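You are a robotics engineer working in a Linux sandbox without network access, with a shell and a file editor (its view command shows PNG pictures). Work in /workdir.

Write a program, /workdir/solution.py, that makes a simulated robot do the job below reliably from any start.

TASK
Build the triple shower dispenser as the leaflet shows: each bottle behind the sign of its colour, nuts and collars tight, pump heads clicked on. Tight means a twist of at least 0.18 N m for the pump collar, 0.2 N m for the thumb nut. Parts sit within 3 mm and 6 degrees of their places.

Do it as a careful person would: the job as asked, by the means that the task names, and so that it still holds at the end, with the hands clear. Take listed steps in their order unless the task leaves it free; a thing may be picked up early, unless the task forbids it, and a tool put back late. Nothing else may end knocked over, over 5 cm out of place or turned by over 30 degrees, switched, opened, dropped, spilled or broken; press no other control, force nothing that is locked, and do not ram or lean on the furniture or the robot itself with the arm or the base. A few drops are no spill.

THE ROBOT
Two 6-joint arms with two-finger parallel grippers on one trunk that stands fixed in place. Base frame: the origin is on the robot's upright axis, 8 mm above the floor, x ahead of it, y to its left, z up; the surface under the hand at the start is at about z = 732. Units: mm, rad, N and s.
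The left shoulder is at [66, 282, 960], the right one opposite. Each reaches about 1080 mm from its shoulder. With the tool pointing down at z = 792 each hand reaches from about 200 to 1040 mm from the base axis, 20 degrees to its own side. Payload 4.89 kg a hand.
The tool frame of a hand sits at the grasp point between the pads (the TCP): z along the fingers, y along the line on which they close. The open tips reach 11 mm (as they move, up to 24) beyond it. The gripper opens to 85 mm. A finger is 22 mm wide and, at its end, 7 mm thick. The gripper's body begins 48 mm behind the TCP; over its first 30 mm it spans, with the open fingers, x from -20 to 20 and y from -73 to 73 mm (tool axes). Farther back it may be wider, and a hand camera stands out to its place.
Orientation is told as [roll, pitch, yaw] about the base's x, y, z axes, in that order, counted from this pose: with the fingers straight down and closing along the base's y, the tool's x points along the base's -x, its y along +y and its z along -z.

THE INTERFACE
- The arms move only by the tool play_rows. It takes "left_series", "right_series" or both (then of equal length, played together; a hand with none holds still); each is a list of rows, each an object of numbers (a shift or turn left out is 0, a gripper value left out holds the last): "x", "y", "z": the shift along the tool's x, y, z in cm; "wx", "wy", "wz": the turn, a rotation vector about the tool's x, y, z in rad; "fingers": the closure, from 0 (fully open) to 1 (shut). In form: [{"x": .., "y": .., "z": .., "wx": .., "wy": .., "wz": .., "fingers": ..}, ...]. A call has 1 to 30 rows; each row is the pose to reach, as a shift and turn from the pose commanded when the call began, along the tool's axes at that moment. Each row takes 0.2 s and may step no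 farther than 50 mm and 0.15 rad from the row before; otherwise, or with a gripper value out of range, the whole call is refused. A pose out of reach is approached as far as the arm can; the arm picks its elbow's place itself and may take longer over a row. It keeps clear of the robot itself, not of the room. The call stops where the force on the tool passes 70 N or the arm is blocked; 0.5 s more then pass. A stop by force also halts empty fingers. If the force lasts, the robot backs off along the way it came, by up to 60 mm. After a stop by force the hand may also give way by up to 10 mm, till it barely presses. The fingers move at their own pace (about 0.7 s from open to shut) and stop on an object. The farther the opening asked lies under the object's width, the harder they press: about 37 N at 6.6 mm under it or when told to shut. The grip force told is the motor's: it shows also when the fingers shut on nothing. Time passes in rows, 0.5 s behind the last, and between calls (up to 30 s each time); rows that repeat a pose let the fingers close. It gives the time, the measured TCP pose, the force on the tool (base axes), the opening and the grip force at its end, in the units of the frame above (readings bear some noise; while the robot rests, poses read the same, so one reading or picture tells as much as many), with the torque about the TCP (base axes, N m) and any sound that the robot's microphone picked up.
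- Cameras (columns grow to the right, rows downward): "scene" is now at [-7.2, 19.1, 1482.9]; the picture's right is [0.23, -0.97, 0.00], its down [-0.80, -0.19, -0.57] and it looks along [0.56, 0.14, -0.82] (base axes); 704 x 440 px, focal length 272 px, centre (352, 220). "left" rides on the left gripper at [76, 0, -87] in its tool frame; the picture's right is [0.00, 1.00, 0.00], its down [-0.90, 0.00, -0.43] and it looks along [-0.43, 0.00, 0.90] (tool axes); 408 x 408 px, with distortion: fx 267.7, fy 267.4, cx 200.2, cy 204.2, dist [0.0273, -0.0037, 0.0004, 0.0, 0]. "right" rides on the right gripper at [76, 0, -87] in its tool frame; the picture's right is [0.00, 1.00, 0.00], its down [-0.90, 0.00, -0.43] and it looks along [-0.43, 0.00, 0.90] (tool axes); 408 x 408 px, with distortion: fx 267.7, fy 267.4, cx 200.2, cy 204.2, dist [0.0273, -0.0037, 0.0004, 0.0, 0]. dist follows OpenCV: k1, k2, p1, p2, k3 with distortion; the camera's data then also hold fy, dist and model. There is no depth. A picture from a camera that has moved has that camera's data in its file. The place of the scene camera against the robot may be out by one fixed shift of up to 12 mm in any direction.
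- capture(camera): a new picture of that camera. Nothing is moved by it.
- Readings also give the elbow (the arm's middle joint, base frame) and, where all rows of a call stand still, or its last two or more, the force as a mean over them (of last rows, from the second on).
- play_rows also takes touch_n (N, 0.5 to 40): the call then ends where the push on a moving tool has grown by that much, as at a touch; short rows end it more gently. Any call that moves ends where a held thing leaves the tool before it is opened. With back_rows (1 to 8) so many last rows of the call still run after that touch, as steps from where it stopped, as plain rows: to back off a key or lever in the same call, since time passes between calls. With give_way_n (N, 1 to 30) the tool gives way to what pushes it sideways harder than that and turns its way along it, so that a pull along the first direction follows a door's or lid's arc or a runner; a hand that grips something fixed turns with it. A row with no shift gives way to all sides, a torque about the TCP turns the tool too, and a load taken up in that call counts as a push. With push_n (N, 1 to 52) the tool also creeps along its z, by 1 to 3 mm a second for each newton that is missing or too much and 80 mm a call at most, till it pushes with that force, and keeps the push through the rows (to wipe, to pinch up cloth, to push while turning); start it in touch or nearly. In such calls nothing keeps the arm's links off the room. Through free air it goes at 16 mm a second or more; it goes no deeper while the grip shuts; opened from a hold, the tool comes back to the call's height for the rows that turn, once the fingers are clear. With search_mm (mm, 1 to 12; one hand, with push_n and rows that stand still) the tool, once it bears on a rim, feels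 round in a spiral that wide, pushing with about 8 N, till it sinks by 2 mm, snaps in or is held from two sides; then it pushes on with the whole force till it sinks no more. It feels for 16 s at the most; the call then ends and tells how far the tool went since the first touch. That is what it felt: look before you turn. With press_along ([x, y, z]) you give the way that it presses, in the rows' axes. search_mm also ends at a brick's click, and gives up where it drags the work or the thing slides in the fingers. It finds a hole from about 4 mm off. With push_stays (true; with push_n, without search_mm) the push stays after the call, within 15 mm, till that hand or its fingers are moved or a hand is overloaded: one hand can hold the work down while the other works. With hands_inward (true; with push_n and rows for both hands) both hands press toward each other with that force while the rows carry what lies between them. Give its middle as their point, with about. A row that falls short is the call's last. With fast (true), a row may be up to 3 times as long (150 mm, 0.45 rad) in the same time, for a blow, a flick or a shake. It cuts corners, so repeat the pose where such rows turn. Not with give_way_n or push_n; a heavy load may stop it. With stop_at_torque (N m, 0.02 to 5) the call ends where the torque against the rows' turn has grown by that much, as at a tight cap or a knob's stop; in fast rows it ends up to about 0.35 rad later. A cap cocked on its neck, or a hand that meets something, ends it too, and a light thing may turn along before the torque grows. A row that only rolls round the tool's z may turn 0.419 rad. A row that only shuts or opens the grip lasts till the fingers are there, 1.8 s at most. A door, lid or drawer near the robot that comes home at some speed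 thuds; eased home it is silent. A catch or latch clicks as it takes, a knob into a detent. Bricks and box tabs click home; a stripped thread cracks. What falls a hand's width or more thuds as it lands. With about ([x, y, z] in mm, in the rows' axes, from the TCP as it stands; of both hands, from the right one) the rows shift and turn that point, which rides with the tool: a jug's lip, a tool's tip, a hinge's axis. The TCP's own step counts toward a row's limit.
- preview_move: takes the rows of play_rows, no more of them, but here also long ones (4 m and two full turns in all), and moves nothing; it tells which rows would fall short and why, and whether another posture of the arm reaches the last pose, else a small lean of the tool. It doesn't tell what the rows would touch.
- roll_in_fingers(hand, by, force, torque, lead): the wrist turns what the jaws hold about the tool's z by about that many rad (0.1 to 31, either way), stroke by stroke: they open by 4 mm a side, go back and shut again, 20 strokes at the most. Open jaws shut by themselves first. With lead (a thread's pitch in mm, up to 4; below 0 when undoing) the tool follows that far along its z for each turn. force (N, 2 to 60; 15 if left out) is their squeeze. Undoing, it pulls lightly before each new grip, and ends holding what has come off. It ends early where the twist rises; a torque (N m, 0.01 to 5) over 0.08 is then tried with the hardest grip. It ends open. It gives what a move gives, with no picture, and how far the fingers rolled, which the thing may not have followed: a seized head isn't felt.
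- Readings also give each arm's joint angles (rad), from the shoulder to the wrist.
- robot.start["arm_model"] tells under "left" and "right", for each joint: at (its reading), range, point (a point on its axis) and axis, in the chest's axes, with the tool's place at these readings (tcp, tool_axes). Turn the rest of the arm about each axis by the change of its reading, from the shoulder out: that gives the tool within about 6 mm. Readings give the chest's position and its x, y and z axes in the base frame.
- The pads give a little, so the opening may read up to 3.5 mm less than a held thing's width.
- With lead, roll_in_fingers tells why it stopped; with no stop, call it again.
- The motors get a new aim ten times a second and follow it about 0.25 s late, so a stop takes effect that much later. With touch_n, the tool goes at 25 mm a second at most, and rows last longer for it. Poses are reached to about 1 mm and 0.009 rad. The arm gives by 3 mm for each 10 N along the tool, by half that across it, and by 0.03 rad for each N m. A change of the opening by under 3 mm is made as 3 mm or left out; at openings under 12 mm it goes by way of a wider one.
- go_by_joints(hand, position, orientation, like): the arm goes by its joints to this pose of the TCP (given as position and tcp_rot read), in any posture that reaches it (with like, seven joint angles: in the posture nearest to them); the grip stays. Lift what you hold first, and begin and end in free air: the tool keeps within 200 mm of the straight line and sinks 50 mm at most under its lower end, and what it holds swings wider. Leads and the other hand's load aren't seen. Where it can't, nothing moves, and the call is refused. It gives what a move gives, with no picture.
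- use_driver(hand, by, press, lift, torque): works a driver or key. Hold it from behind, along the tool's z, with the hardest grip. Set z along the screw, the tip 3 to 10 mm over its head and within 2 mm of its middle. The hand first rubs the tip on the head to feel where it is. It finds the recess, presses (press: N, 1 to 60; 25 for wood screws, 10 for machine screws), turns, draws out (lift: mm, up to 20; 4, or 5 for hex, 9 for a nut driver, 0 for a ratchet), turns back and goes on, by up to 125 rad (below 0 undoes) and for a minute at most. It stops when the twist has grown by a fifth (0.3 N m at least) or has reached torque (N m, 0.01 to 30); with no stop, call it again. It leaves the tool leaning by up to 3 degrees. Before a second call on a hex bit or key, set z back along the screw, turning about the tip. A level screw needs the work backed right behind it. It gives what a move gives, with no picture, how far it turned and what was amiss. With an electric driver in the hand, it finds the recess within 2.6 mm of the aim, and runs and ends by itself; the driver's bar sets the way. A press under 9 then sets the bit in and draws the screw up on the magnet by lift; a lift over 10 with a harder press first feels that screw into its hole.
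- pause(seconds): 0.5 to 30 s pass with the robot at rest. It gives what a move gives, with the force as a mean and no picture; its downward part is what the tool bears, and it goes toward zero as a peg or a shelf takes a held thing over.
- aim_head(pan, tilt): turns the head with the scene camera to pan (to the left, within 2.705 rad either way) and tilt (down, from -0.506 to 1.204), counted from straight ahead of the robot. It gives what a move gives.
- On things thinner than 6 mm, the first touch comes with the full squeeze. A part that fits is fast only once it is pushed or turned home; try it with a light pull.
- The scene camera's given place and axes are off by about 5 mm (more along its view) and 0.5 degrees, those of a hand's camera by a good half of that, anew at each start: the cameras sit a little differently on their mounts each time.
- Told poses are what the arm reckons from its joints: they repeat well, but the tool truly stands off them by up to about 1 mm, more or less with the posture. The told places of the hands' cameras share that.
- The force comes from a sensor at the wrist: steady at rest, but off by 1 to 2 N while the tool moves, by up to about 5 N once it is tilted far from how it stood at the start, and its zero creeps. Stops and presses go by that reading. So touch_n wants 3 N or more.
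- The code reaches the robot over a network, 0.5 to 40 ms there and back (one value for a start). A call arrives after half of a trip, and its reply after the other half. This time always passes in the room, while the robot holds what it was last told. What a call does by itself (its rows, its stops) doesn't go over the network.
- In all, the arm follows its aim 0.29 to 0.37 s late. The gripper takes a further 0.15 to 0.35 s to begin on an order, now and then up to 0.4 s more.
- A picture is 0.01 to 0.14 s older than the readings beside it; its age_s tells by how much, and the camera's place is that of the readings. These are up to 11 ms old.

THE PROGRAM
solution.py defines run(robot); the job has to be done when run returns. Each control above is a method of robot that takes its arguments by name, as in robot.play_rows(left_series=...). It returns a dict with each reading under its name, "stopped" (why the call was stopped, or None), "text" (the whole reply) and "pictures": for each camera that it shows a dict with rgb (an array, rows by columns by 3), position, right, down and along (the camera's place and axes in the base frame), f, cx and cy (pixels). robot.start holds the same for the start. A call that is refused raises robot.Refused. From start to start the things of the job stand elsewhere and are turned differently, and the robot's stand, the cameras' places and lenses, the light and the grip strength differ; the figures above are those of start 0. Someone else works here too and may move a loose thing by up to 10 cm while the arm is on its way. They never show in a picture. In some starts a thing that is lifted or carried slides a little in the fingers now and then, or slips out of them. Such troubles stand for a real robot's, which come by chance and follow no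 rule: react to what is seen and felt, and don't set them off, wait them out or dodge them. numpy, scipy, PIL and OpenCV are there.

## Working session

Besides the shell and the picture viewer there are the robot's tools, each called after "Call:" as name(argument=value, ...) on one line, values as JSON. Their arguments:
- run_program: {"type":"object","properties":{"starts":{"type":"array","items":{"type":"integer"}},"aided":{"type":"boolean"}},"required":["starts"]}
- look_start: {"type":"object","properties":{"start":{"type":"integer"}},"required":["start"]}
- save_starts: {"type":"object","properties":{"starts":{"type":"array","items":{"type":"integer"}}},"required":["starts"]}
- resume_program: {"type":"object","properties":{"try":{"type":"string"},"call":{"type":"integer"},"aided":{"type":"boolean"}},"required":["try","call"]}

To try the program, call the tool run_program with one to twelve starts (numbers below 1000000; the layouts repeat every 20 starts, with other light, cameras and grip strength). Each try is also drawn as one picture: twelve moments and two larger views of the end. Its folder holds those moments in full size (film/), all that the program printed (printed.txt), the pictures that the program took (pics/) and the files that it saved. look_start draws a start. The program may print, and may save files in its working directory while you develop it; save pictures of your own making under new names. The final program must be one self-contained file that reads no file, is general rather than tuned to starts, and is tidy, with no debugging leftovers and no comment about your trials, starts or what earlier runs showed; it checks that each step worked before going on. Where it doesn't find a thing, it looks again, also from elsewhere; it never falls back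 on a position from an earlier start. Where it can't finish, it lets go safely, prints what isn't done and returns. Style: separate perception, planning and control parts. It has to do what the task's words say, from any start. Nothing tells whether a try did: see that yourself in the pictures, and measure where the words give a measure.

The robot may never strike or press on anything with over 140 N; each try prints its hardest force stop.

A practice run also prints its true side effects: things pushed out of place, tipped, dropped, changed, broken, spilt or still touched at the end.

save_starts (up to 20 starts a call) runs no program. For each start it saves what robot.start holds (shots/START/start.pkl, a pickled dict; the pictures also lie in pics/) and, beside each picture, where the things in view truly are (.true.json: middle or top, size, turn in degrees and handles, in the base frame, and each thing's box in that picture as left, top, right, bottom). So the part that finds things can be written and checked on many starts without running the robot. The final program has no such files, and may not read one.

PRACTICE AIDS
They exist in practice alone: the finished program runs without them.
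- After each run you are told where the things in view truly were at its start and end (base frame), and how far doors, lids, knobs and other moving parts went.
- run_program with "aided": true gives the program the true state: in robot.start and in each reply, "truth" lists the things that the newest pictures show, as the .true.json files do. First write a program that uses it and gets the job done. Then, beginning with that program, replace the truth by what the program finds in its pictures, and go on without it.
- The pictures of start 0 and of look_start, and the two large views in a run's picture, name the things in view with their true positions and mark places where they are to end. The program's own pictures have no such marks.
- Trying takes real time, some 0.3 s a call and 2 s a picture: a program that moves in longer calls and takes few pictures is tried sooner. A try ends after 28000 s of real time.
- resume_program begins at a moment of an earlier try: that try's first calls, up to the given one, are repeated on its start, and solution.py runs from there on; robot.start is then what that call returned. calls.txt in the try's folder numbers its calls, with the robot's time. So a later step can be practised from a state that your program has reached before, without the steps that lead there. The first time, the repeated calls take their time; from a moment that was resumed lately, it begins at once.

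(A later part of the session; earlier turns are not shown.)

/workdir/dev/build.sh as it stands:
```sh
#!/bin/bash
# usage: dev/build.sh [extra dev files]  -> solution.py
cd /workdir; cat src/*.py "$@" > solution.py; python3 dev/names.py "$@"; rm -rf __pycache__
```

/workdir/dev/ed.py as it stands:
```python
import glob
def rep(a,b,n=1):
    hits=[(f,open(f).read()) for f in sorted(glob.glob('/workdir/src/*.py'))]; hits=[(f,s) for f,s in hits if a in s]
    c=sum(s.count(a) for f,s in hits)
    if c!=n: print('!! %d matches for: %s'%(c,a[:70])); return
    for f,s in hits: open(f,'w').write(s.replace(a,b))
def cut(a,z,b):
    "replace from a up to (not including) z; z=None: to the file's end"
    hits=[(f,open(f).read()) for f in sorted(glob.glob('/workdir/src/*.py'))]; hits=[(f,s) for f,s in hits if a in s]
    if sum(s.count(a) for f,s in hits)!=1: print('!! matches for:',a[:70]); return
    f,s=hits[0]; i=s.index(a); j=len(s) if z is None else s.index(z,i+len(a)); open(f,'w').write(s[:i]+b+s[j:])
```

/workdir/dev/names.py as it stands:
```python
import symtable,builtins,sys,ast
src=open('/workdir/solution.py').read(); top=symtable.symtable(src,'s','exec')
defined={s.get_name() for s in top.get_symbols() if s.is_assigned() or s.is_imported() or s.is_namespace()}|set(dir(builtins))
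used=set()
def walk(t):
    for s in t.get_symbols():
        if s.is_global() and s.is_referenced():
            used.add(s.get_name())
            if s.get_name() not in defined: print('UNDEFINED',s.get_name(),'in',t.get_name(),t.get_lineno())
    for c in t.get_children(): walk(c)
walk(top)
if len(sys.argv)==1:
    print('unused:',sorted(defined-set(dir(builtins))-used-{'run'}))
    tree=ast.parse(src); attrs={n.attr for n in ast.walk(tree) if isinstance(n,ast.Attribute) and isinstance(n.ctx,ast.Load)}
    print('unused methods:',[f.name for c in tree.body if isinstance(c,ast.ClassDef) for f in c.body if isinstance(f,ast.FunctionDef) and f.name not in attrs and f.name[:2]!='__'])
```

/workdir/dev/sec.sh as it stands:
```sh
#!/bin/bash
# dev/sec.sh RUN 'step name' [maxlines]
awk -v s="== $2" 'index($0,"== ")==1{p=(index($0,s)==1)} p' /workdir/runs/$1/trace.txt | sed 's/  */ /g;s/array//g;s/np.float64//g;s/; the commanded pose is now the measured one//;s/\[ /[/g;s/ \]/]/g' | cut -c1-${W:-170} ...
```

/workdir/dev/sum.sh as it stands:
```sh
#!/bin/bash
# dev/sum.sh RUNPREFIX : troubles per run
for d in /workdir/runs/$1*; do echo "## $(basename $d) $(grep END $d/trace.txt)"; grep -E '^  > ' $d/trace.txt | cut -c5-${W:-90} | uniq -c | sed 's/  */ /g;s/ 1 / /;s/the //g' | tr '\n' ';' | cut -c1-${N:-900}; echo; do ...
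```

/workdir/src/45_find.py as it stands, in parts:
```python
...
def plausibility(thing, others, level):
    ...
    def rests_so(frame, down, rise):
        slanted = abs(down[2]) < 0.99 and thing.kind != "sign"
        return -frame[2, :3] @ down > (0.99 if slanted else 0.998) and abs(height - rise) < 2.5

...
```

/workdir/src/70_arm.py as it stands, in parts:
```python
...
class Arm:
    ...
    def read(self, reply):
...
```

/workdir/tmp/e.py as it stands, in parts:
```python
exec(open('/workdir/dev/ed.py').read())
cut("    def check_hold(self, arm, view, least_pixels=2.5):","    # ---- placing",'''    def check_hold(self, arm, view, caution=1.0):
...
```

```bash
cd /workdir && cat runs/06[12]_*/trace.txt | sed 's/  */ /g;s/array//g' | cut -c1-160 | grep -v '^ stand'
```

```text
 ~ t856.7 stopped in row 8 (left hand): the held thing left the tool; the commanded pose is now the measured one | heard open 4.0 [503.4 28.6 873.6] [0.6 0.8 0.
 ~ t856.7 stopped in row 8 (left hand): the held thing left the tool; the commanded pose is now the measured one | heard open 85.3 [ 380.3 -699.1 1140. ] [-1.1 
== bar view 3 call 21 t 891 real 524
 search bar [('0.88', ([463.6, 36.9, -0.7]), 0)]
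 pick left at [463.6 36.9 0. ] up 0 cost 2.5 tilt 0 lift 30 
 sight [ 0. 0.2 -0.3] [0.6 3.3 0. ] like 0.92 0.92
 !! the fingers did not close on the bar in grip [view 8 call 51] 
 > bar: the fingers did not close on the bar
 search bar [('0.83', ([446.9, 39.6, 0. ]), 0)]
 pick right at [446.9 39.6 0. ] up 0 cost 2.5 tilt 0 lift 30 
 sight [-0.1 -0. 0. ] [0. 0. 0.] like 0.92 0.80
 held 42.1/41.3 t1061.7
 lower [0.4 0.5 0.6] [-0. -0.3 0.1] [-1.1 0.3 0.3]
 verify 0.71 [0.6 0.1 0.3] [ 0. 0. -0.]
END t 1090 real 665 calls 126
 ~ t1447.3 stopped in row 15 (right hand): the held thing left the tool; the commanded pose is now the measured one | heard thud open 85.1 [ 379.1 699.3 1140.9]
 ~ t1447.3 stopped in row 15 (right hand): the held thing left the tool; the commanded pose is now the measured one | heard thud open 0.0 [ 645.6 -63.6 1009.9] 
== middle insert view 3 call 21 t 1479 real 1091
 search insert [('0.48', ([619.9, 77.1, 24.5]), 0)]
 search insert [('0.61', ([723. , 100.5, 7.7]), 80)]
 search insert [('0.35', ([ 830.7, -222.4, 4.4]), 84)]
 search rack [('0.78', ([ 684.9, -268.7, 0. ]), 0)]
 search insert [('0.42', ([848.4, -62.2, 2.1]), 84)]
 search insert [('0.45', ([864.4, -71.1, 23.4]), 24)]
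 pick left at [723. 100.5 7.7] up 80 cost 8.6 tilt 90 lift 30 RELAY
 sight [-1.4 0.6 3.9] [0.1 0.1 0.7] like 0.77 0.73
 !! the fingers did not close on the insert in grip [view 19 call 86] 
 > middle insert: the fingers did not close on the insert
 search insert [('0.69', ([721.8, 102.7, 15.8]), 84)]
 search insert [('0.73', ([721.9, 102.8, 15.8]), 84)]
 search insert [('0.69', ([717. , 102.8, 11.6]), 80)]
 search rack [('0.84', ([ 684.8, -269.1, 0. ]), 0)]
 search insert [('0.68', ([722.1, 102.4, 16.1]), 83)]
 search insert [('0.52', ([731.3, 94.6, 31.8]), 90)]
 pick left at [717. 102.8 11.6] up 80 cost 8.0 tilt 90 lift 30 RELAY
 !! the insert lies otherwise than it seemed in sight [view 38 call 160] 
 > middle insert: the insert lies otherwise than it seemed
 search insert [('0.65', ([721.7, 102.5, 15.6]), 84)]
 search insert [('0.70', ([721.8, 102.6, 15.8]), 84)]
 search insert [('0.69', ([717.4, 101.4, 13.3]), 80)]
 search rack [('0.83', ([ 685. , -268.8, 0. ]), 0)]
 search insert [('0.73', ([722. , 102.9, 15.6]), 83)]
 search insert [('0.56', ([ 851.5, -131.7, 15.6]), 82)]
 pick left at [717.4 101.4 13.3] up 80 cost 8.0 tilt 90 lift 30 RELAY
 !! the insert is not where it was in sight [view 57 call 227] 
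 > middle insert: the insert is not where it was
 search insert [('0.56', ([623.5, 77.8, 24.5]), 2)]
 search insert [('0.59', ([623.9, 77.6, 24.6]), 2)]
 search insert [('0.62', ([732.6, 95.9, 24.1]), 91)]
 search rack [('0.79', ([ 684.7, -268.7, 0. ]), 0)]
 search insert [('0.60', ([721.2, 102.3, 14. ]), 81)]
 search insert [('0.56', ([719.4, 101. , 12.9]), 76)]
 pick left at [732.6 95.9 24.1] up 92 cost 8.6 tilt 90 lift 30 RELAY
 !! the insert is not where it was in sight [view 76 call 293] 
 > middle insert: the insert is not where it was
 search insert [('0.45', ([731.5, 94.1, 32. ]), 91)]
 search insert [('0.70', ([722.3, 102.8, 16.4]), 85)]
 search insert [('0.69', ([732.8, 95.3, 23.9]), 91)]
 search rack [('0.83', ([ 684.7, -269.1, 0. ]), 0)]
 search insert [('0.54', ([731.5, 94.2, 30.4]), 91)]
 search insert [('0.53', ([732.7, 92.8, 33.4]), 91)]
 pick left at [732.8 95.3 23.9] up 92 cost 8.6 tilt 90 lift 30 RELAY
 !! the insert is not where it was in sight [view 95 call 360] 
 > middle insert: the insert is not where it was
 search insert [('0.45', ([ 848.1, -104. , 4.2]), 84)]
 search insert [('0.71', ([721.8, 103.1, 18. ]), 86)]
 search insert [('0.62', ([731.7, 91.6, 27.2]), 91)]
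 search rack [('0.83', ([ 684.9, -268.6, 0. ]), 0)]
 search insert [('0.50', ([731.1, 92.3, 25.5]), 82)]
 search insert [('0.55', ([ 851.3, -131.5, 15.9]), 79)]
 pick left at [721.8 103.1 18. ] up 86 cost 8.0 tilt 90 lift 30 RELAY
 sight [ 1. -1.2 0. ] [-0. -0. -1.] like 0.68 0.68
 held 2.0/1.9 t2493.3
 lower [ 0.7 0.1 -0.1] [ 0. -0. 0.1] [ 0.1 -0.7 2. ]
 search insert [('0.73', ([750.9, 237.8, 2.6]), 84)]
 pick left at [750.9 237.8 2.6] up 84 cost 2.0 tilt 30 lift 30 
 sight [-0.1 0.1 0. ] [-0. -0. 0.] like 0.70 0.76
 held 7.2/7.3 t2567.2
 lower [ 0.2 -0.1 -0.1] [-0.1 0.1 -0.1] [-1.1 -1. 0.8]
 verify 0.74 [ 1. -0.3 0.2] [0. 0. 0.]
END t 2610 real 2093 calls 501
```

```bash
cd /workdir && python3 - <<'EOF'
exec(open('/workdir/dev/ed.py').read())
rep('(0.99 if slanted else 0.998)','(0.99 if slanted else 0.9995)')
EOF
dev/build.sh dev/hook.py; for s in 238; do W=140 dev/sec.sh 060_start$s 'yellow sign' 14; done
```

```text
== yellow sign view 36 call 162 t 285 real 396
 search yellow sign [('0.86', ([305.8, 396.7, 5.]), 0)]
 pick left at [305.8 396.7 5.] up 0 cost 3.6 tilt 45 lift 30 
 sight [0.7 -0. 1.9] [0. 0. 0.] like 0.85 0.88
 ~ t334.4 stopped in row 1 (left hand): the held thing left the tool | heard open 42.1 [329.1 397.4 764.2] [0.7 -0.5 -0.6]
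 !! the fingers did not close on the yellow sign in grip [view 41 call 187] 
 > yellow sign: the fingers did not close on the yellow sign
 stand 0.74 [0.1 0.1 0.] [0. 0. 0.1]
 search yellow sign [('0.78', ([299.1, 453.7, 2.7]), 8)]
 pick left at [299.1 453.7 3.7] up 8 cost 2.5 tilt 30 lift 30 
 sight [0.1 0.5 -0.4] [-0. -0. -0.6] like 0.88 0.84
 held 3.9/4.2 t410.3
 stand 0.77 [0.2 -0.2 0.] [0. 0. -0.1]
 lower [0.2 0.3 -0.1] [-0.1 -0.1 0.2] [0.1 -0.8 -1.1]
```

Call:
run_program(starts=[307,308,309,310,311,312,313,315,316])

```text
start 307: the program ran to its end; ended at 2127 s after 1055 calls; force stops 0; side effects: none; picture: runs/063_start307/film.png
truly, at the start (base frame, mm): dispenser stand middle [584.0, 215.0, 808.0], turned -169.0 degrees; drip tray middle [445.0, 467.0, 759.0], turned -69.0 degrees; square bottle middle [585.0, 444.0, 806.0], turned -97.0 degrees; shampoo sign middle [342.0, 378.0, 768.0], turned -97.0 degrees; pump insert middle [696.0, 21.0, 822.0], turned -101.0 degrees; square bottle middle [573.0, 534.0, 806.0], turned -100.0 degrees; conditioner sign middle [358.0, 507.0, 768.0], turned -97.0 degrees; pump insert middle [686.0, -31.0, 822.0], turned -101.0 degrees; square bottle middle [675.0, 359.0, 806.0], turned -86.0 degrees; body wash sign middle [350.0, 442.0, 768.0], turned -97.0 degrees; pump insert middle [676.0, -82.0, 822.0], turned -101.0 degrees; locking bar middle [372.0, 179.0, 766.0], turned -100.0 degrees; pump collar middle [591.0, -30.0, 758.0], turned -49.0 degrees; pump head middle [440.0, -5.0, 770.0], turned -76.0 degrees; pump collar middle [587.0, -136.0, 758.0], turned 75.0 degrees; pump head middle [440.0, -58.0, 770.0], turned -23.0 degrees
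truly, at the end (base frame, mm): dispenser stand middle [584.0, 215.0, 808.0], turned -169.0 degrees; drip tray middle [580.0, 240.0, 768.0], turned -169.0 degrees; square bottle middle [652.0, 196.0, 815.0], turned -80.0 degrees; shampoo sign middle [634.0, 286.0, 772.0], turned -168.0 degrees; pump insert middle [590.0, 183.0, 840.0], turned -81.0 degrees; square bottle middle [590.0, 183.0, 815.0], turned -169.0 degrees; conditioner sign middle [573.0, 273.0, 772.0], turned -168.0 degrees; pump insert middle [652.0, 196.0, 840.0], turned -80.0 degrees; square bottle middle [529.0, 171.0, 815.0], turned -79.0 degrees; body wash sign middle [511.0, 261.0, 772.0], turned -169.0 degrees; pump insert middle [529.0, 171.0, 840.0], turned -94.0 degrees; locking bar middle [591.0, 183.0, 850.0], turned 11.0 degrees; pump collar middle [529.0, 171.0, 868.0], turned 167.0 degrees; pump head middle [525.0, 190.0, 904.0], turned -169.0 degrees; pump collar middle [590.0, 183.0, 868.0], turned -44.0 degrees; pump head middle [586.0, 202.0, 904.0], turned -169.0 degrees
The dispenser is built.

start 308: the program ran to its end; ended at 2329 s after 1136 calls; force stops 0; side effects: none; picture: runs/063_start308/film.png
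truly, at the start (base frame, mm): dispenser stand middle [785.0, 66.0, 795.0], turned 95.0 degrees; drip tray middle [736.0, 368.0, 746.0], turned -86.0 degrees; square bottle middle [931.0, 264.0, 792.0], turned -71.0 degrees; shampoo sign middle [601.0, 264.0, 755.0], turned -95.0 degrees; pump insert middle [811.0, -232.0, 808.0], turned -81.0 degrees; square bottle middle [890.0, 448.0, 792.0], turned -77.0 degrees; conditioner sign middle [613.0, 391.0, 755.0], turned -95.0 degrees; pump insert middle [818.0, -283.0, 808.0], turned -81.0 degrees; square bottle middle [798.0, 274.0, 792.0], turned -93.0 degrees; body wash sign middle [607.0, 327.0, 755.0], turned -95.0 degrees; pump insert middle [826.0, -334.0, 808.0], turned -81.0 degrees; locking bar middle [563.0, 71.0, 752.0], turned -94.0 degrees; pump collar middle [659.0, -116.0, 744.0], turned 146.0 degrees; pump head middle [652.0, -192.0, 757.0], turned -92.0 degrees; pump collar middle [768.0, -153.0, 744.0], turned 88.0 degrees; pump head middle [637.0, -242.0, 757.0], turned -124.0 degrees
truly, at the end (base frame, mm): dispenser stand middle [784.0, 66.0, 795.0], turned 95.0 degrees; drip tray middle [808.0, 68.0, 755.0], turned 95.0 degrees; square bottle middle [757.0, 1.0, 801.0], turned -85.0 degrees; shampoo sign middle [847.0, 10.0, 759.0], turned 95.0 degrees; square bottle middle [752.0, 63.0, 801.0], turned -85.0 degrees; conditioner sign middle [841.0, 70.0, 759.0], turned 95.0 degrees; pump insert middle [752.0, 63.0, 825.0], turned -56.0 degrees; square bottle middle [746.0, 125.0, 801.0], turned -85.0 degrees; body wash sign middle [836.0, 132.0, 759.0], turned 96.0 degrees; pump insert middle [757.0, 1.0, 825.0], turned -55.0 degrees; locking bar middle [752.0, 62.0, 835.0], turned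 95.0 degrees; pump collar middle [757.0, 1.0, 853.0], turned 122.0 degrees; pump head middle [777.0, 3.0, 888.0], turned 96.0 degrees; pump collar middle [746.0, 125.0, 853.0], turned 86.0 degrees; pump head middle [766.0, 127.0, 888.0], turned 96.0 degrees; pump collar middle [752.0, 63.0, 853.0], turned 63.0 degrees
The dispenser is built.

start 309: the program ran to its end; ended at 2068 s after 1035 calls; force stops 0; side effects: none; picture: runs/063_start309/film.png
truly, at the start (base frame, mm): dispenser stand middle [774.0, 84.0, 806.0], turned 94.0 degrees; drip tray middle [925.0, 161.0, 757.0], turned 91.0 degrees; square bottle middle [827.0, 416.0, 803.0], turned -108.0 degrees; shampoo sign middle [740.0, 379.0, 766.0], turned -98.0 degrees; pump insert middle [858.0, -128.0, 819.0], turned -77.0 degrees; square bottle middle [954.0, 398.0, 803.0], turned -94.0 degrees; conditioner sign middle [758.0, 506.0, 766.0], turned -98.0 degrees; pump insert middle [870.0, -178.0, 819.0], turned -77.0 degrees; square bottle middle [815.0, 299.0, 803.0], turned -110.0 degrees; body wash sign middle [749.0, 443.0, 766.0], turned -98.0 degrees; pump insert middle [882.0, -229.0, 819.0], turned -77.0 degrees; locking bar middle [605.0, 159.0, 765.0], turned -91.0 degrees; pump collar middle [783.0, -123.0, 756.0], turned 94.0 degrees; pump head middle [692.0, -160.0, 769.0], turned -97.0 degrees; pump collar middle [788.0, -188.0, 756.0], turned 85.0 degrees; pump head middle [674.0, -218.0, 769.0], turned -142.0 degrees
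truly, at the end (base frame, mm): dispenser stand middle [773.0, 84.0, 806.0], turned 94.0 degrees; drip tray middle [798.0, 86.0, 766.0], turned -86.0 degrees; square bottle middle [745.0, 21.0, 812.0], turned -176.0 degrees; shampoo sign middle [836.0, 27.0, 770.0], turned 94.0 degrees; pump insert middle [737.0, 144.0, 837.0], turned -58.0 degrees; square bottle middle [742.0, 83.0, 812.0], turned -86.0 degrees; conditioner sign middle [832.0, 88.0, 770.0], turned 93.0 degrees; pump insert middle [742.0, 83.0, 837.0], turned -40.0 degrees; square bottle middle [738.0, 144.0, 812.0], turned -88.0 degrees; body wash sign middle [827.0, 149.0, 770.0], turned 94.0 degrees; pump insert middle [745.0, 20.0, 837.0], turned -55.0 degrees; locking bar middle [742.0, 82.0, 847.0], turned -86.0 degrees; pump collar middle [745.0, 21.0, 864.0], turned -153.0 degrees; pump head middle [761.0, 84.0, 901.0], turned 93.0 degrees; pump collar middle [742.0, 83.0, 864.0], turned -135.0 degrees; pump head middle [757.0, 145.0, 899.0], turned 93.0 degrees
The dispenser is built.

start 310: the program ran to its end; ended at 2093 s after 980 calls; force stops 0; side effects: none; picture: runs/063_start310/film.png
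truly, at the start (base frame, mm): dispenser stand middle [538.0, 69.0, 794.0], turned 76.0 degrees; drip tray middle [471.0, 344.0, 743.0], turned -84.0 degrees; square bottle middle [663.0, 327.0, 791.0], turned -88.0 degrees; shampoo sign middle [323.0, 269.0, 753.0], turned -116.0 degrees; pump insert middle [644.0, -154.0, 808.0], turned -105.0 degrees; square bottle middle [602.0, 425.0, 791.0], turned -77.0 degrees; conditioner sign middle [382.0, 387.0, 753.0], turned -116.0 degrees; pump insert middle [631.0, -206.0, 808.0], turned -105.0 degrees; square bottle middle [572.0, 300.0, 791.0], turned -97.0 degrees; body wash sign middle [353.0, 328.0, 753.0], turned -116.0 degrees; pump insert middle [617.0, -257.0, 808.0], turned -105.0 degrees; locking bar middle [363.0, 49.0, 749.0], turned -75.0 degrees; pump collar middle [469.0, -128.0, 742.0], turned 96.0 degrees; pump head middle [446.0, -196.0, 756.0], turned 17.0 degrees; pump collar middle [535.0, -172.0, 742.0], turned 96.0 degrees; pump head middle [442.0, -257.0, 756.0], turned -73.0 degrees
truly, at the end (base frame, mm): dispenser stand middle [537.0, 69.0, 794.0], turned 76.0 degrees; drip tray middle [562.0, 62.0, 753.0], turned 76.0 degrees; square bottle middle [490.0, 15.0, 801.0], turned -105.0 degrees; shampoo sign middle [581.0, -7.0, 757.0], turned 76.0 degrees; pump insert middle [505.0, 77.0, 826.0], turned -89.0 degrees; square bottle middle [505.0, 77.0, 801.0], turned -104.0 degrees; conditioner sign middle [596.0, 54.0, 757.0], turned 76.0 degrees; pump insert middle [491.0, 14.0, 826.0], turned -90.0 degrees; square bottle middle [521.0, 139.0, 801.0], turned -104.0 degrees; body wash sign middle [611.0, 116.0, 757.0], turned 76.0 degrees; pump insert middle [521.0, 139.0, 826.0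], turned -60.0 degrees; locking bar middle [506.0, 76.0, 836.0], turned -104.0 degrees; pump collar middle [521.0, 139.0, 855.0], turned -175.0 degrees; pump head middle [540.0, 134.0, 891.0], turned 76.0 degrees; pump collar middle [505.0, 77.0, 855.0], turned 179.0 degrees; pump head middle [510.0, 9.0, 891.0], turned 76.0 degrees
The dispenser is built.

start 311: the program ran to its end; ended at 2081 s after 1004 calls; force stops 0; side effects: none; picture: runs/063_start311/film.png
truly, at the start (base frame, mm): dispenser stand middle [682.0, 50.0, 808.0], turned -102.0 degrees; drip tray middle [802.0, 548.0, 755.0], turned 12.0 degrees; square bottle middle [600.0, 292.0, 805.0], turned -89.0 degrees; shampoo sign middle [461.0, 304.0, 765.0], turned -112.0 degrees; pump insert middle [663.0, -193.0, 823.0], turned -96.0 degrees; square bottle middle [718.0, 383.0, 805.0], turned -59.0 degrees; conditioner sign middle [514.0, 433.0, 765.0], turned -112.0 degrees; pump insert middle [657.0, -249.0, 823.0], turned -96.0 degrees; square bottle middle [740.0, 281.0, 805.0], turned -120.0 degrees; body wash sign middle [488.0, 368.0, 765.0], turned -112.0 degrees; pump insert middle [652.0, -305.0, 823.0], turned -96.0 degrees; locking bar middle [432.0, 67.0, 761.0], turned -91.0 degrees; pump collar middle [592.0, -141.0, 754.0], turned 80.0 degrees; pump head middle [518.0, -67.0, 766.0], turned 166.0 degrees; pump collar middle [588.0, -198.0, 754.0], turned 81.0 degrees; pump head middle [492.0, -150.0, 766.0], turned -104.0 degrees
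truly, at the end (base frame, mm): dispenser stand middle [682.0, 50.0, 808.0], turned -102.0 degrees; drip tray middle [656.0, 56.0, 765.0], turned -102.0 degrees; square bottle middle [731.0, 109.0, 816.0], turned -102.0 degrees; shampoo sign middle [634.0, 130.0, 769.0], turned -102.0 degrees; pump insert middle [731.0, 109.0, 842.0], turned -72.0 degrees; square bottle middle [716.0, 43.0, 816.0], turned -102.0 degrees; conditioner sign middle [620.0, 64.0, 769.0], turned -102.0 degrees; pump insert middle [716.0, 43.0, 842.0], turned -72.0 degrees; square bottle middle [702.0, -24.0, 816.0], turned -102.0 degrees; body wash sign middle [605.0, -2.0, 769.0], turned -102.0 degrees; pump insert middle [702.0, -24.0, 842.0], turned -68.0 degrees; locking bar middle [716.0, 42.0, 853.0], turned -102.0 degrees; pump collar middle [731.0, 109.0, 873.0], turned -93.0 degrees; pump head middle [681.0, -19.0, 911.0], turned -102.0 degrees; pump collar middle [716.0, 43.0, 873.0], turned -170.0 degrees; pump head middle [695.0, 48.0, 911.0], turned -103.0 degrees
The dispenser is built.

start 312: the program ran to its end; ended at 2242 s after 1020 calls; force stops 0; side effects: none; picture: runs/063_start312/film.png
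truly, at the start (base frame, mm): dispenser stand middle [555.0, 169.0, 808.0], turned -89.0 degrees; drip tray middle [454.0, 650.0, 752.0], turned -167.0 degrees; square bottle middle [574.0, 476.0, 804.0], turned -90.0 degrees; shampoo sign middle [457.0, 405.0, 763.0], turned -85.0 degrees; pump insert middle [634.0, -81.0, 822.0], turned -74.0 degrees; square bottle middle [577.0, 572.0, 804.0], turned -89.0 degrees; conditioner sign middle [444.0, 548.0, 763.0], turned -85.0 degrees; pump insert middle [649.0, -137.0, 822.0], turned -74.0 degrees; square bottle middle [552.0, 393.0, 804.0], turned -83.0 degrees; body wash sign middle [451.0, 477.0, 763.0], turned -85.0 degrees; pump insert middle [665.0, -193.0, 822.0], turned -74.0 degrees; locking bar middle [364.0, 172.0, 759.0], turned -106.0 degrees; pump collar middle [544.0, -34.0, 751.0], turned 90.0 degrees; pump head middle [422.0, -55.0, 765.0], turned -87.0 degrees; pump collar middle [516.0, -108.0, 751.0], turned 113.0 degrees; pump head middle [422.0, -103.0, 765.0], turned -170.0 degrees
truly, at the end (base frame, mm): dispenser stand middle [555.0, 169.0, 808.0], turned -89.0 degrees; drip tray middle [528.0, 168.0, 763.0], turned 91.0 degrees; square bottle middle [590.0, 239.0, 815.0], turned -88.0 degrees; shampoo sign middle [489.0, 238.0, 767.0], turned -89.0 degrees; pump insert middle [592.0, 99.0, 842.0], turned -57.0 degrees; square bottle middle [591.0, 169.0, 815.0], turned -89.0 degrees; conditioner sign middle [490.0, 168.0, 767.0], turned -89.0 degrees; pump insert middle [590.0, 239.0, 842.0], turned -12.0 degrees; square bottle middle [592.0, 99.0, 815.0], turned -89.0 degrees; body wash sign middle [491.0, 98.0, 767.0], turned -89.0 degrees; pump insert middle [591.0, 169.0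, 842.0], turned -44.0 degrees; locking bar middle [591.0, 170.0, 853.0], turned -89.0 degrees; pump collar middle [591.0, 169.0, 874.0], turned -33.0 degrees; pump collar middle [590.0, 239.0, 874.0], turned -7.0 degrees; pump head middle [569.0, 169.0, 913.0], turned -89.0 degrees; pump collar middle [592.0, 99.0, 874.0], turned -57.0 degrees
The dispenser is built.

start 313: the program ran to its end; ended at 2249 s after 1049 calls; force stops 0; side effects: none; picture: runs/063_start313/film.png
truly, at the start (base frame, mm): dispenser stand middle [542.0, 67.0, 800.0], turned -82.0 degrees; drip tray middle [497.0, 349.0, 745.0], turned -89.0 degrees; square bottle middle [617.0, 368.0, 797.0], turned -61.0 degrees; shampoo sign middle [421.0, 288.0, 755.0], turned -78.0 degrees; pump insert middle [641.0, -165.0, 815.0], turned -86.0 degrees; square bottle middle [683.0, 492.0, 797.0], turned -110.0 degrees; conditioner sign middle [391.0, 430.0, 755.0], turned -78.0 degrees; pump insert middle [644.0, -223.0, 815.0], turned -86.0 degrees; square bottle middle [594.0, 273.0, 797.0], turned -97.0 degrees; body wash sign middle [406.0, 359.0, 755.0], turned -78.0 degrees; pump insert middle [648.0, -281.0, 815.0], turned -86.0 degrees; locking bar middle [386.0, 66.0, 750.0], turned -91.0 degrees; pump collar middle [544.0, -128.0, 743.0], turned 77.0 degrees; pump head middle [455.0, -155.0, 758.0], turned -88.0 degrees; pump collar middle [556.0, -200.0, 743.0], turned 94.0 degrees; pump head middle [457.0, -214.0, 758.0], turned -88.0 degrees
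truly, at the end (base frame, mm): dispenser stand middle [542.0, 67.0, 800.0], turned -82.0 degrees; drip tray middle [515.0, 62.0, 755.0], turned 99.0 degrees; square bottle middle [568.0, 141.0, 808.0], turned -82.0 degrees; shampoo sign middle [467.0, 126.0, 760.0], turned -82.0 degrees; pump insert middle [578.0, 72.0, 835.0], turned -20.0 degrees; square bottle middle [578.0, 72.0, 808.0], turned -173.0 degrees; conditioner sign middle [477.0, 57.0, 760.0], turned -82.0 degrees; pump insert middle [588.0, 3.0, 835.0], turned -81.0 degrees; square bottle middle [589.0, 3.0, 808.0], turned -173.0 degrees; body wash sign middle [487.0, -13.0, 760.0], turned -82.0 degrees; pump insert middle [568.0, 141.0, 835.0], turned -53.0 degrees; locking bar middle [577.0, 71.0, 846.0], turned -82.0 degrees; pump collar middle [578.0, 72.0, 866.0], turned -20.0 degrees; pump head middle [546.0, 139.0, 906.0], turned -83.0 degrees; pump collar middle [589.0, 3.0, 866.0], turned -7.0 degrees; pump head middle [556.0, 69.0, 906.0], turned -83.0 degrees
The dispenser is built.

start 315: the program ran to its end; ended at 2360 s after 1130 calls; force stops 0; side effects: none; picture: runs/063_start315/film.png
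truly, at the start (base frame, mm): dispenser stand middle [502.0, 57.0, 790.0], turned -74.0 degrees; drip tray middle [725.0, 335.0, 742.0], turned -107.0 degrees; square bottle middle [553.0, 390.0, 787.0], turned -90.0 degrees; pump insert middle [562.0, -203.0, 803.0], turned -62.0 degrees; square bottle middle [474.0, 391.0, 787.0], turned -105.0 degrees; pump insert middle [587.0, -248.0, 803.0], turned -62.0 degrees; square bottle middle [534.0, 324.0, 787.0], turned -92.0 degrees; pump insert middle [611.0, -293.0, 803.0], turned -62.0 degrees; locking bar middle [319.0, 79.0, 750.0], turned -86.0 degrees; pump collar middle [478.0, -129.0, 741.0], turned 108.0 degrees; pump head middle [406.0, -204.0, 753.0], turned 151.0 degrees; pump collar middle [472.0, -233.0, 741.0], turned -169.0 degrees; pump head middle [390.0, -280.0, 754.0], turned -93.0 degrees; pump collar middle [486.0, -287.0, 741.0], turned 94.0 degrees; pump head middle [387.0, -339.0, 754.0], turned -94.0 degrees; thumb nut middle [287.0, -227.0, 740.0], turned 89.0 degrees
truly, at the end (base frame, mm): dispenser stand middle [501.0, 57.0, 790.0], turned -74.0 degrees; drip tray middle [479.0, 50.0, 751.0], turned 106.0 degrees; square bottle middle [515.0, 124.0, 797.0], turned -164.0 degrees; shampoo sign middle [430.0, 100.0, 755.0], turned -74.0 degrees; pump insert middle [515.0, 124.0, 821.0], turned -31.0 degrees; square bottle middle [532.0, 66.0, 797.0], turned -163.0 degrees; conditioner sign middle [446.0, 42.0, 755.0], turned -74.0 degrees; pump insert middle [532.0, 66.0, 821.0], turned -30.0 degrees; square bottle middle [549.0, 7.0, 797.0], turned -166.0 degrees; body wash sign middle [464.0, -18.0, 755.0], turned -74.0 degrees; pump insert middle [549.0, 7.0, 821.0], turned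 -29.0 degrees; locking bar middle [532.0, 66.0, 830.0], turned -74.0 degrees; pump collar middle [532.0, 66.0, 848.0], turned 122.0 degrees; pump head middle [530.0, 1.0, 882.0], turned -74.0 degrees; pump collar middle [549.0, 7.0, 848.0], turned -149.0 degrees; pump head middle [496.0, 119.0, 882.0], turned -74.0 degrees
The dispenser is built.

start 316: the program ran to its end; ended at 2098 s after 985 calls; force stops 0; side effects: none; picture: runs/063_start316/film.png
truly, at the start (base frame, mm): dispenser stand middle [646.0, 71.0, 805.0], turned 59.0 degrees; drip tray middle [558.0, 356.0, 751.0], turned -88.0 degrees; square bottle middle [741.0, 390.0, 802.0], turned -62.0 degrees; shampoo sign middle [403.0, 263.0, 761.0], turned -119.0 degrees; pump insert middle [767.0, -143.0, 819.0], turned -96.0 degrees; square bottle middle [636.0, 365.0, 802.0], turned -109.0 degrees; conditioner sign middle [472.0, 387.0, 761.0], turned -119.0 degrees; pump insert middle [761.0, -200.0, 819.0], turned -96.0 degrees; square bottle middle [665.0, 287.0, 802.0], turned -82.0 degrees; body wash sign middle [437.0, 325.0, 761.0], turned -119.0 degrees; pump insert middle [755.0, -258.0, 819.0], turned -96.0 degrees; locking bar middle [446.0, 53.0, 756.0], turned -79.0 degrees; pump collar middle [641.0, -145.0, 749.0], turned -119.0 degrees; pump head middle [554.0, -210.0, 763.0], turned -90.0 degrees; pump collar middle [642.0, -216.0, 749.0], turned 80.0 degrees; pump head middle [555.0, -266.0, 763.0], turned -90.0 degrees
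truly, at the end (base frame, mm): dispenser stand middle [645.0, 71.0, 805.0], turned 59.0 degrees; drip tray middle [668.0, 58.0, 761.0], turned 59.0 degrees; square bottle middle [579.0, 30.0, 812.0], turned -120.0 degrees; shampoo sign middle [665.0, -21.0, 765.0], turned 58.0 degrees; pump insert middle [614.0, 90.0, 839.0], turned -75.0 degrees; square bottle middle [615.0, 90.0, 812.0], turned -120.0 degrees; conditioner sign middle [701.0, 38.0, 765.0], turned 59.0 degrees; pump insert middle [579.0, 31.0, 839.0], turned -75.0 degrees; square bottle middle [650.0, 149.0, 812.0], turned -120.0 degrees; body wash sign middle [736.0, 97.0, 765.0], turned 59.0 degrees; pump insert middle [650.0, 149.0, 839.0], turned -75.0 degrees; locking bar middle [614.0, 89.0, 850.0], turned 59.0 degrees; pump collar middle [650.0, 149.0, 870.0], turned -11.0 degrees; pump head middle [633.0, 79.0, 909.0], turned 60.0 degrees; pump collar middle [579.0, 30.0, 870.0], turned -176.0 degrees; pump head middle [668.0, 138.0, 909.0], turned 59.0 degrees
The dispenser is built.
```

```bash
cd /workdir; dev/sum.sh 063 | cut -c1-250 | grep .
```

```text
## 063_start307 END t 2127 real 2343 calls 1057
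 left nut: fingers did not close on nut; The dispenser is built.;
## 063_start308 END t 2329 real 2514 calls 1138
 yellow sign: yellow sign slipped out of fingers; bar: bar slipped out of fingers; right nut: nut slipped out of fingers; The dispenser is built.;
## 063_start309 END t 2068 real 2295 calls 1037
 blue sign: blue sign slipped out of fingers; The dispenser is built.;
## 063_start310 END t 2093 real 2351 calls 982
 The dispenser is built.;
## 063_start311 END t 2081 real 2313 calls 1006
 left collar: collar is not where it was; The dispenser is built.;
## 063_start312 END t 2242 real 2489 calls 1022
 tray: tray is not where it was; left insert: insert lies otherwise than it seemed; The dispenser is built.;
## 063_start313 END t 2249 real 2492 calls 1051
 green bottle: green bottle does not go in; The dispenser is built.;
## 063_start315 END t 2360 real 2714 calls 1132
 left head: head sticks on its peg; The dispenser is built.;
## 063_start316 END t 2098 real 2290 calls 987
 The dispenser is built.;
```

```bash
cd /workdir && cat dev/build.sh && wc -l src/*.py && awk 'length>120' src/*.py | head && sed -n 1,60p src/10_geometry.py && grep -n -i -E "start [0-9]|layout|trial|debug|earlier run|TODO|hook|run 0" src/*.py | head -20
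```

```text
#!/bin/bash
# usage: dev/build.sh [extra dev files]  -> solution.py
cd /workdir; cat src/*.py "$@" > solution.py; python3 dev/names.py "$@"; rm -rf __pycache__
   189 src/10_geometry.py
   194 src/20_models.py
   210 src/30_vision.py
   170 src/40_search.py
   230 src/45_find.py
   103 src/50_reach.py
   460 src/60_plan.py
   125 src/70_arm.py
   544 src/80_job.py
  2225 total
"""Builds the triple shower dispenser in the order of its leaflet.

Perception matches models of the kit's parts with the pictures of the two hand cameras. Planning chooses views,
grasps and free paths. Control fits one part after the other, checks it, and tries anew after trouble.
"""
import copy
import functools
import itertools
from typing import NamedTuple

import cv2
import numpy as np
from scipy.spatial import ConvexHull
from scipy.spatial.transform import Rotation

# =============================================================================
# GEOMETRY: poses are 4 x 4 matrices, lengths are in mm
# =============================================================================
PI = np.pi
UP = np.array([0.0, 0.0, 1.0])
SIDES = ("left", "right")


def pose(position=(0, 0, 0), axes=None):
    frame = np.eye(4)
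    frame[:3, 3] = position
    if axes is not None:
        frame[:3, :3] = axes
    return frame


def shift(x=0.0, y=0.0, z=0.0):
    return pose((x, y, z))


def raised(frame, height):
    return shift(z=height) @ frame


def turn(axis, angle):
    """A turn about the x (0), y (1) or z (2) axis."""
    frame = np.eye(4)
    i, j = (axis + 1) % 3, (axis + 2) % 3
    frame[i, i] = frame[j, j] = np.cos(angle)
    frame[j, i], frame[i, j] = np.sin(angle), -np.sin(angle)
    return frame


def inverse(frame):
    return pose(-frame[:3, :3].T @ frame[:3, 3], frame[:3, :3].T)


def apply(frame, points):
    return np.asarray(points, float) @ frame[:3, :3].T + frame[:3, 3]


def nudged(frame, move=(0, 0, 0), spin=(0, 0, 0), about=None):
    """The frame after a shift and a turn (about its origin or a point) in base axes."""
    axes = Rotation.from_rotvec(spin).as_matrix()
    about = frame[:3, 3] if about is None else np.asarray(about, float)
src/45_find.py:90:        trial = thing.at(frame)
src/45_find.py:91:        fit(trial, views, freedom, others, reaches)
src/45_find.py:92:        return (likeness(trial, views, others) - doubt) * plausibility(trial, others, level), trial
src/45_find.py:104:            trials = [tried(best[1].frame, freedom, reaches, doubt) for reaches in (FINE, MEDIUM, WIDE)]
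src/45_find.py:105:            best = ranked([best, *trials])[0]
src/45_find.py:119:        trial = load.at(nudged(load.frame @ turn(2, twist), move, swing * axes[:, 1], pinch))
src/45_find.py:120:        return fit(trial, [view], freedom, (), reaches, axes), trial.frame
```

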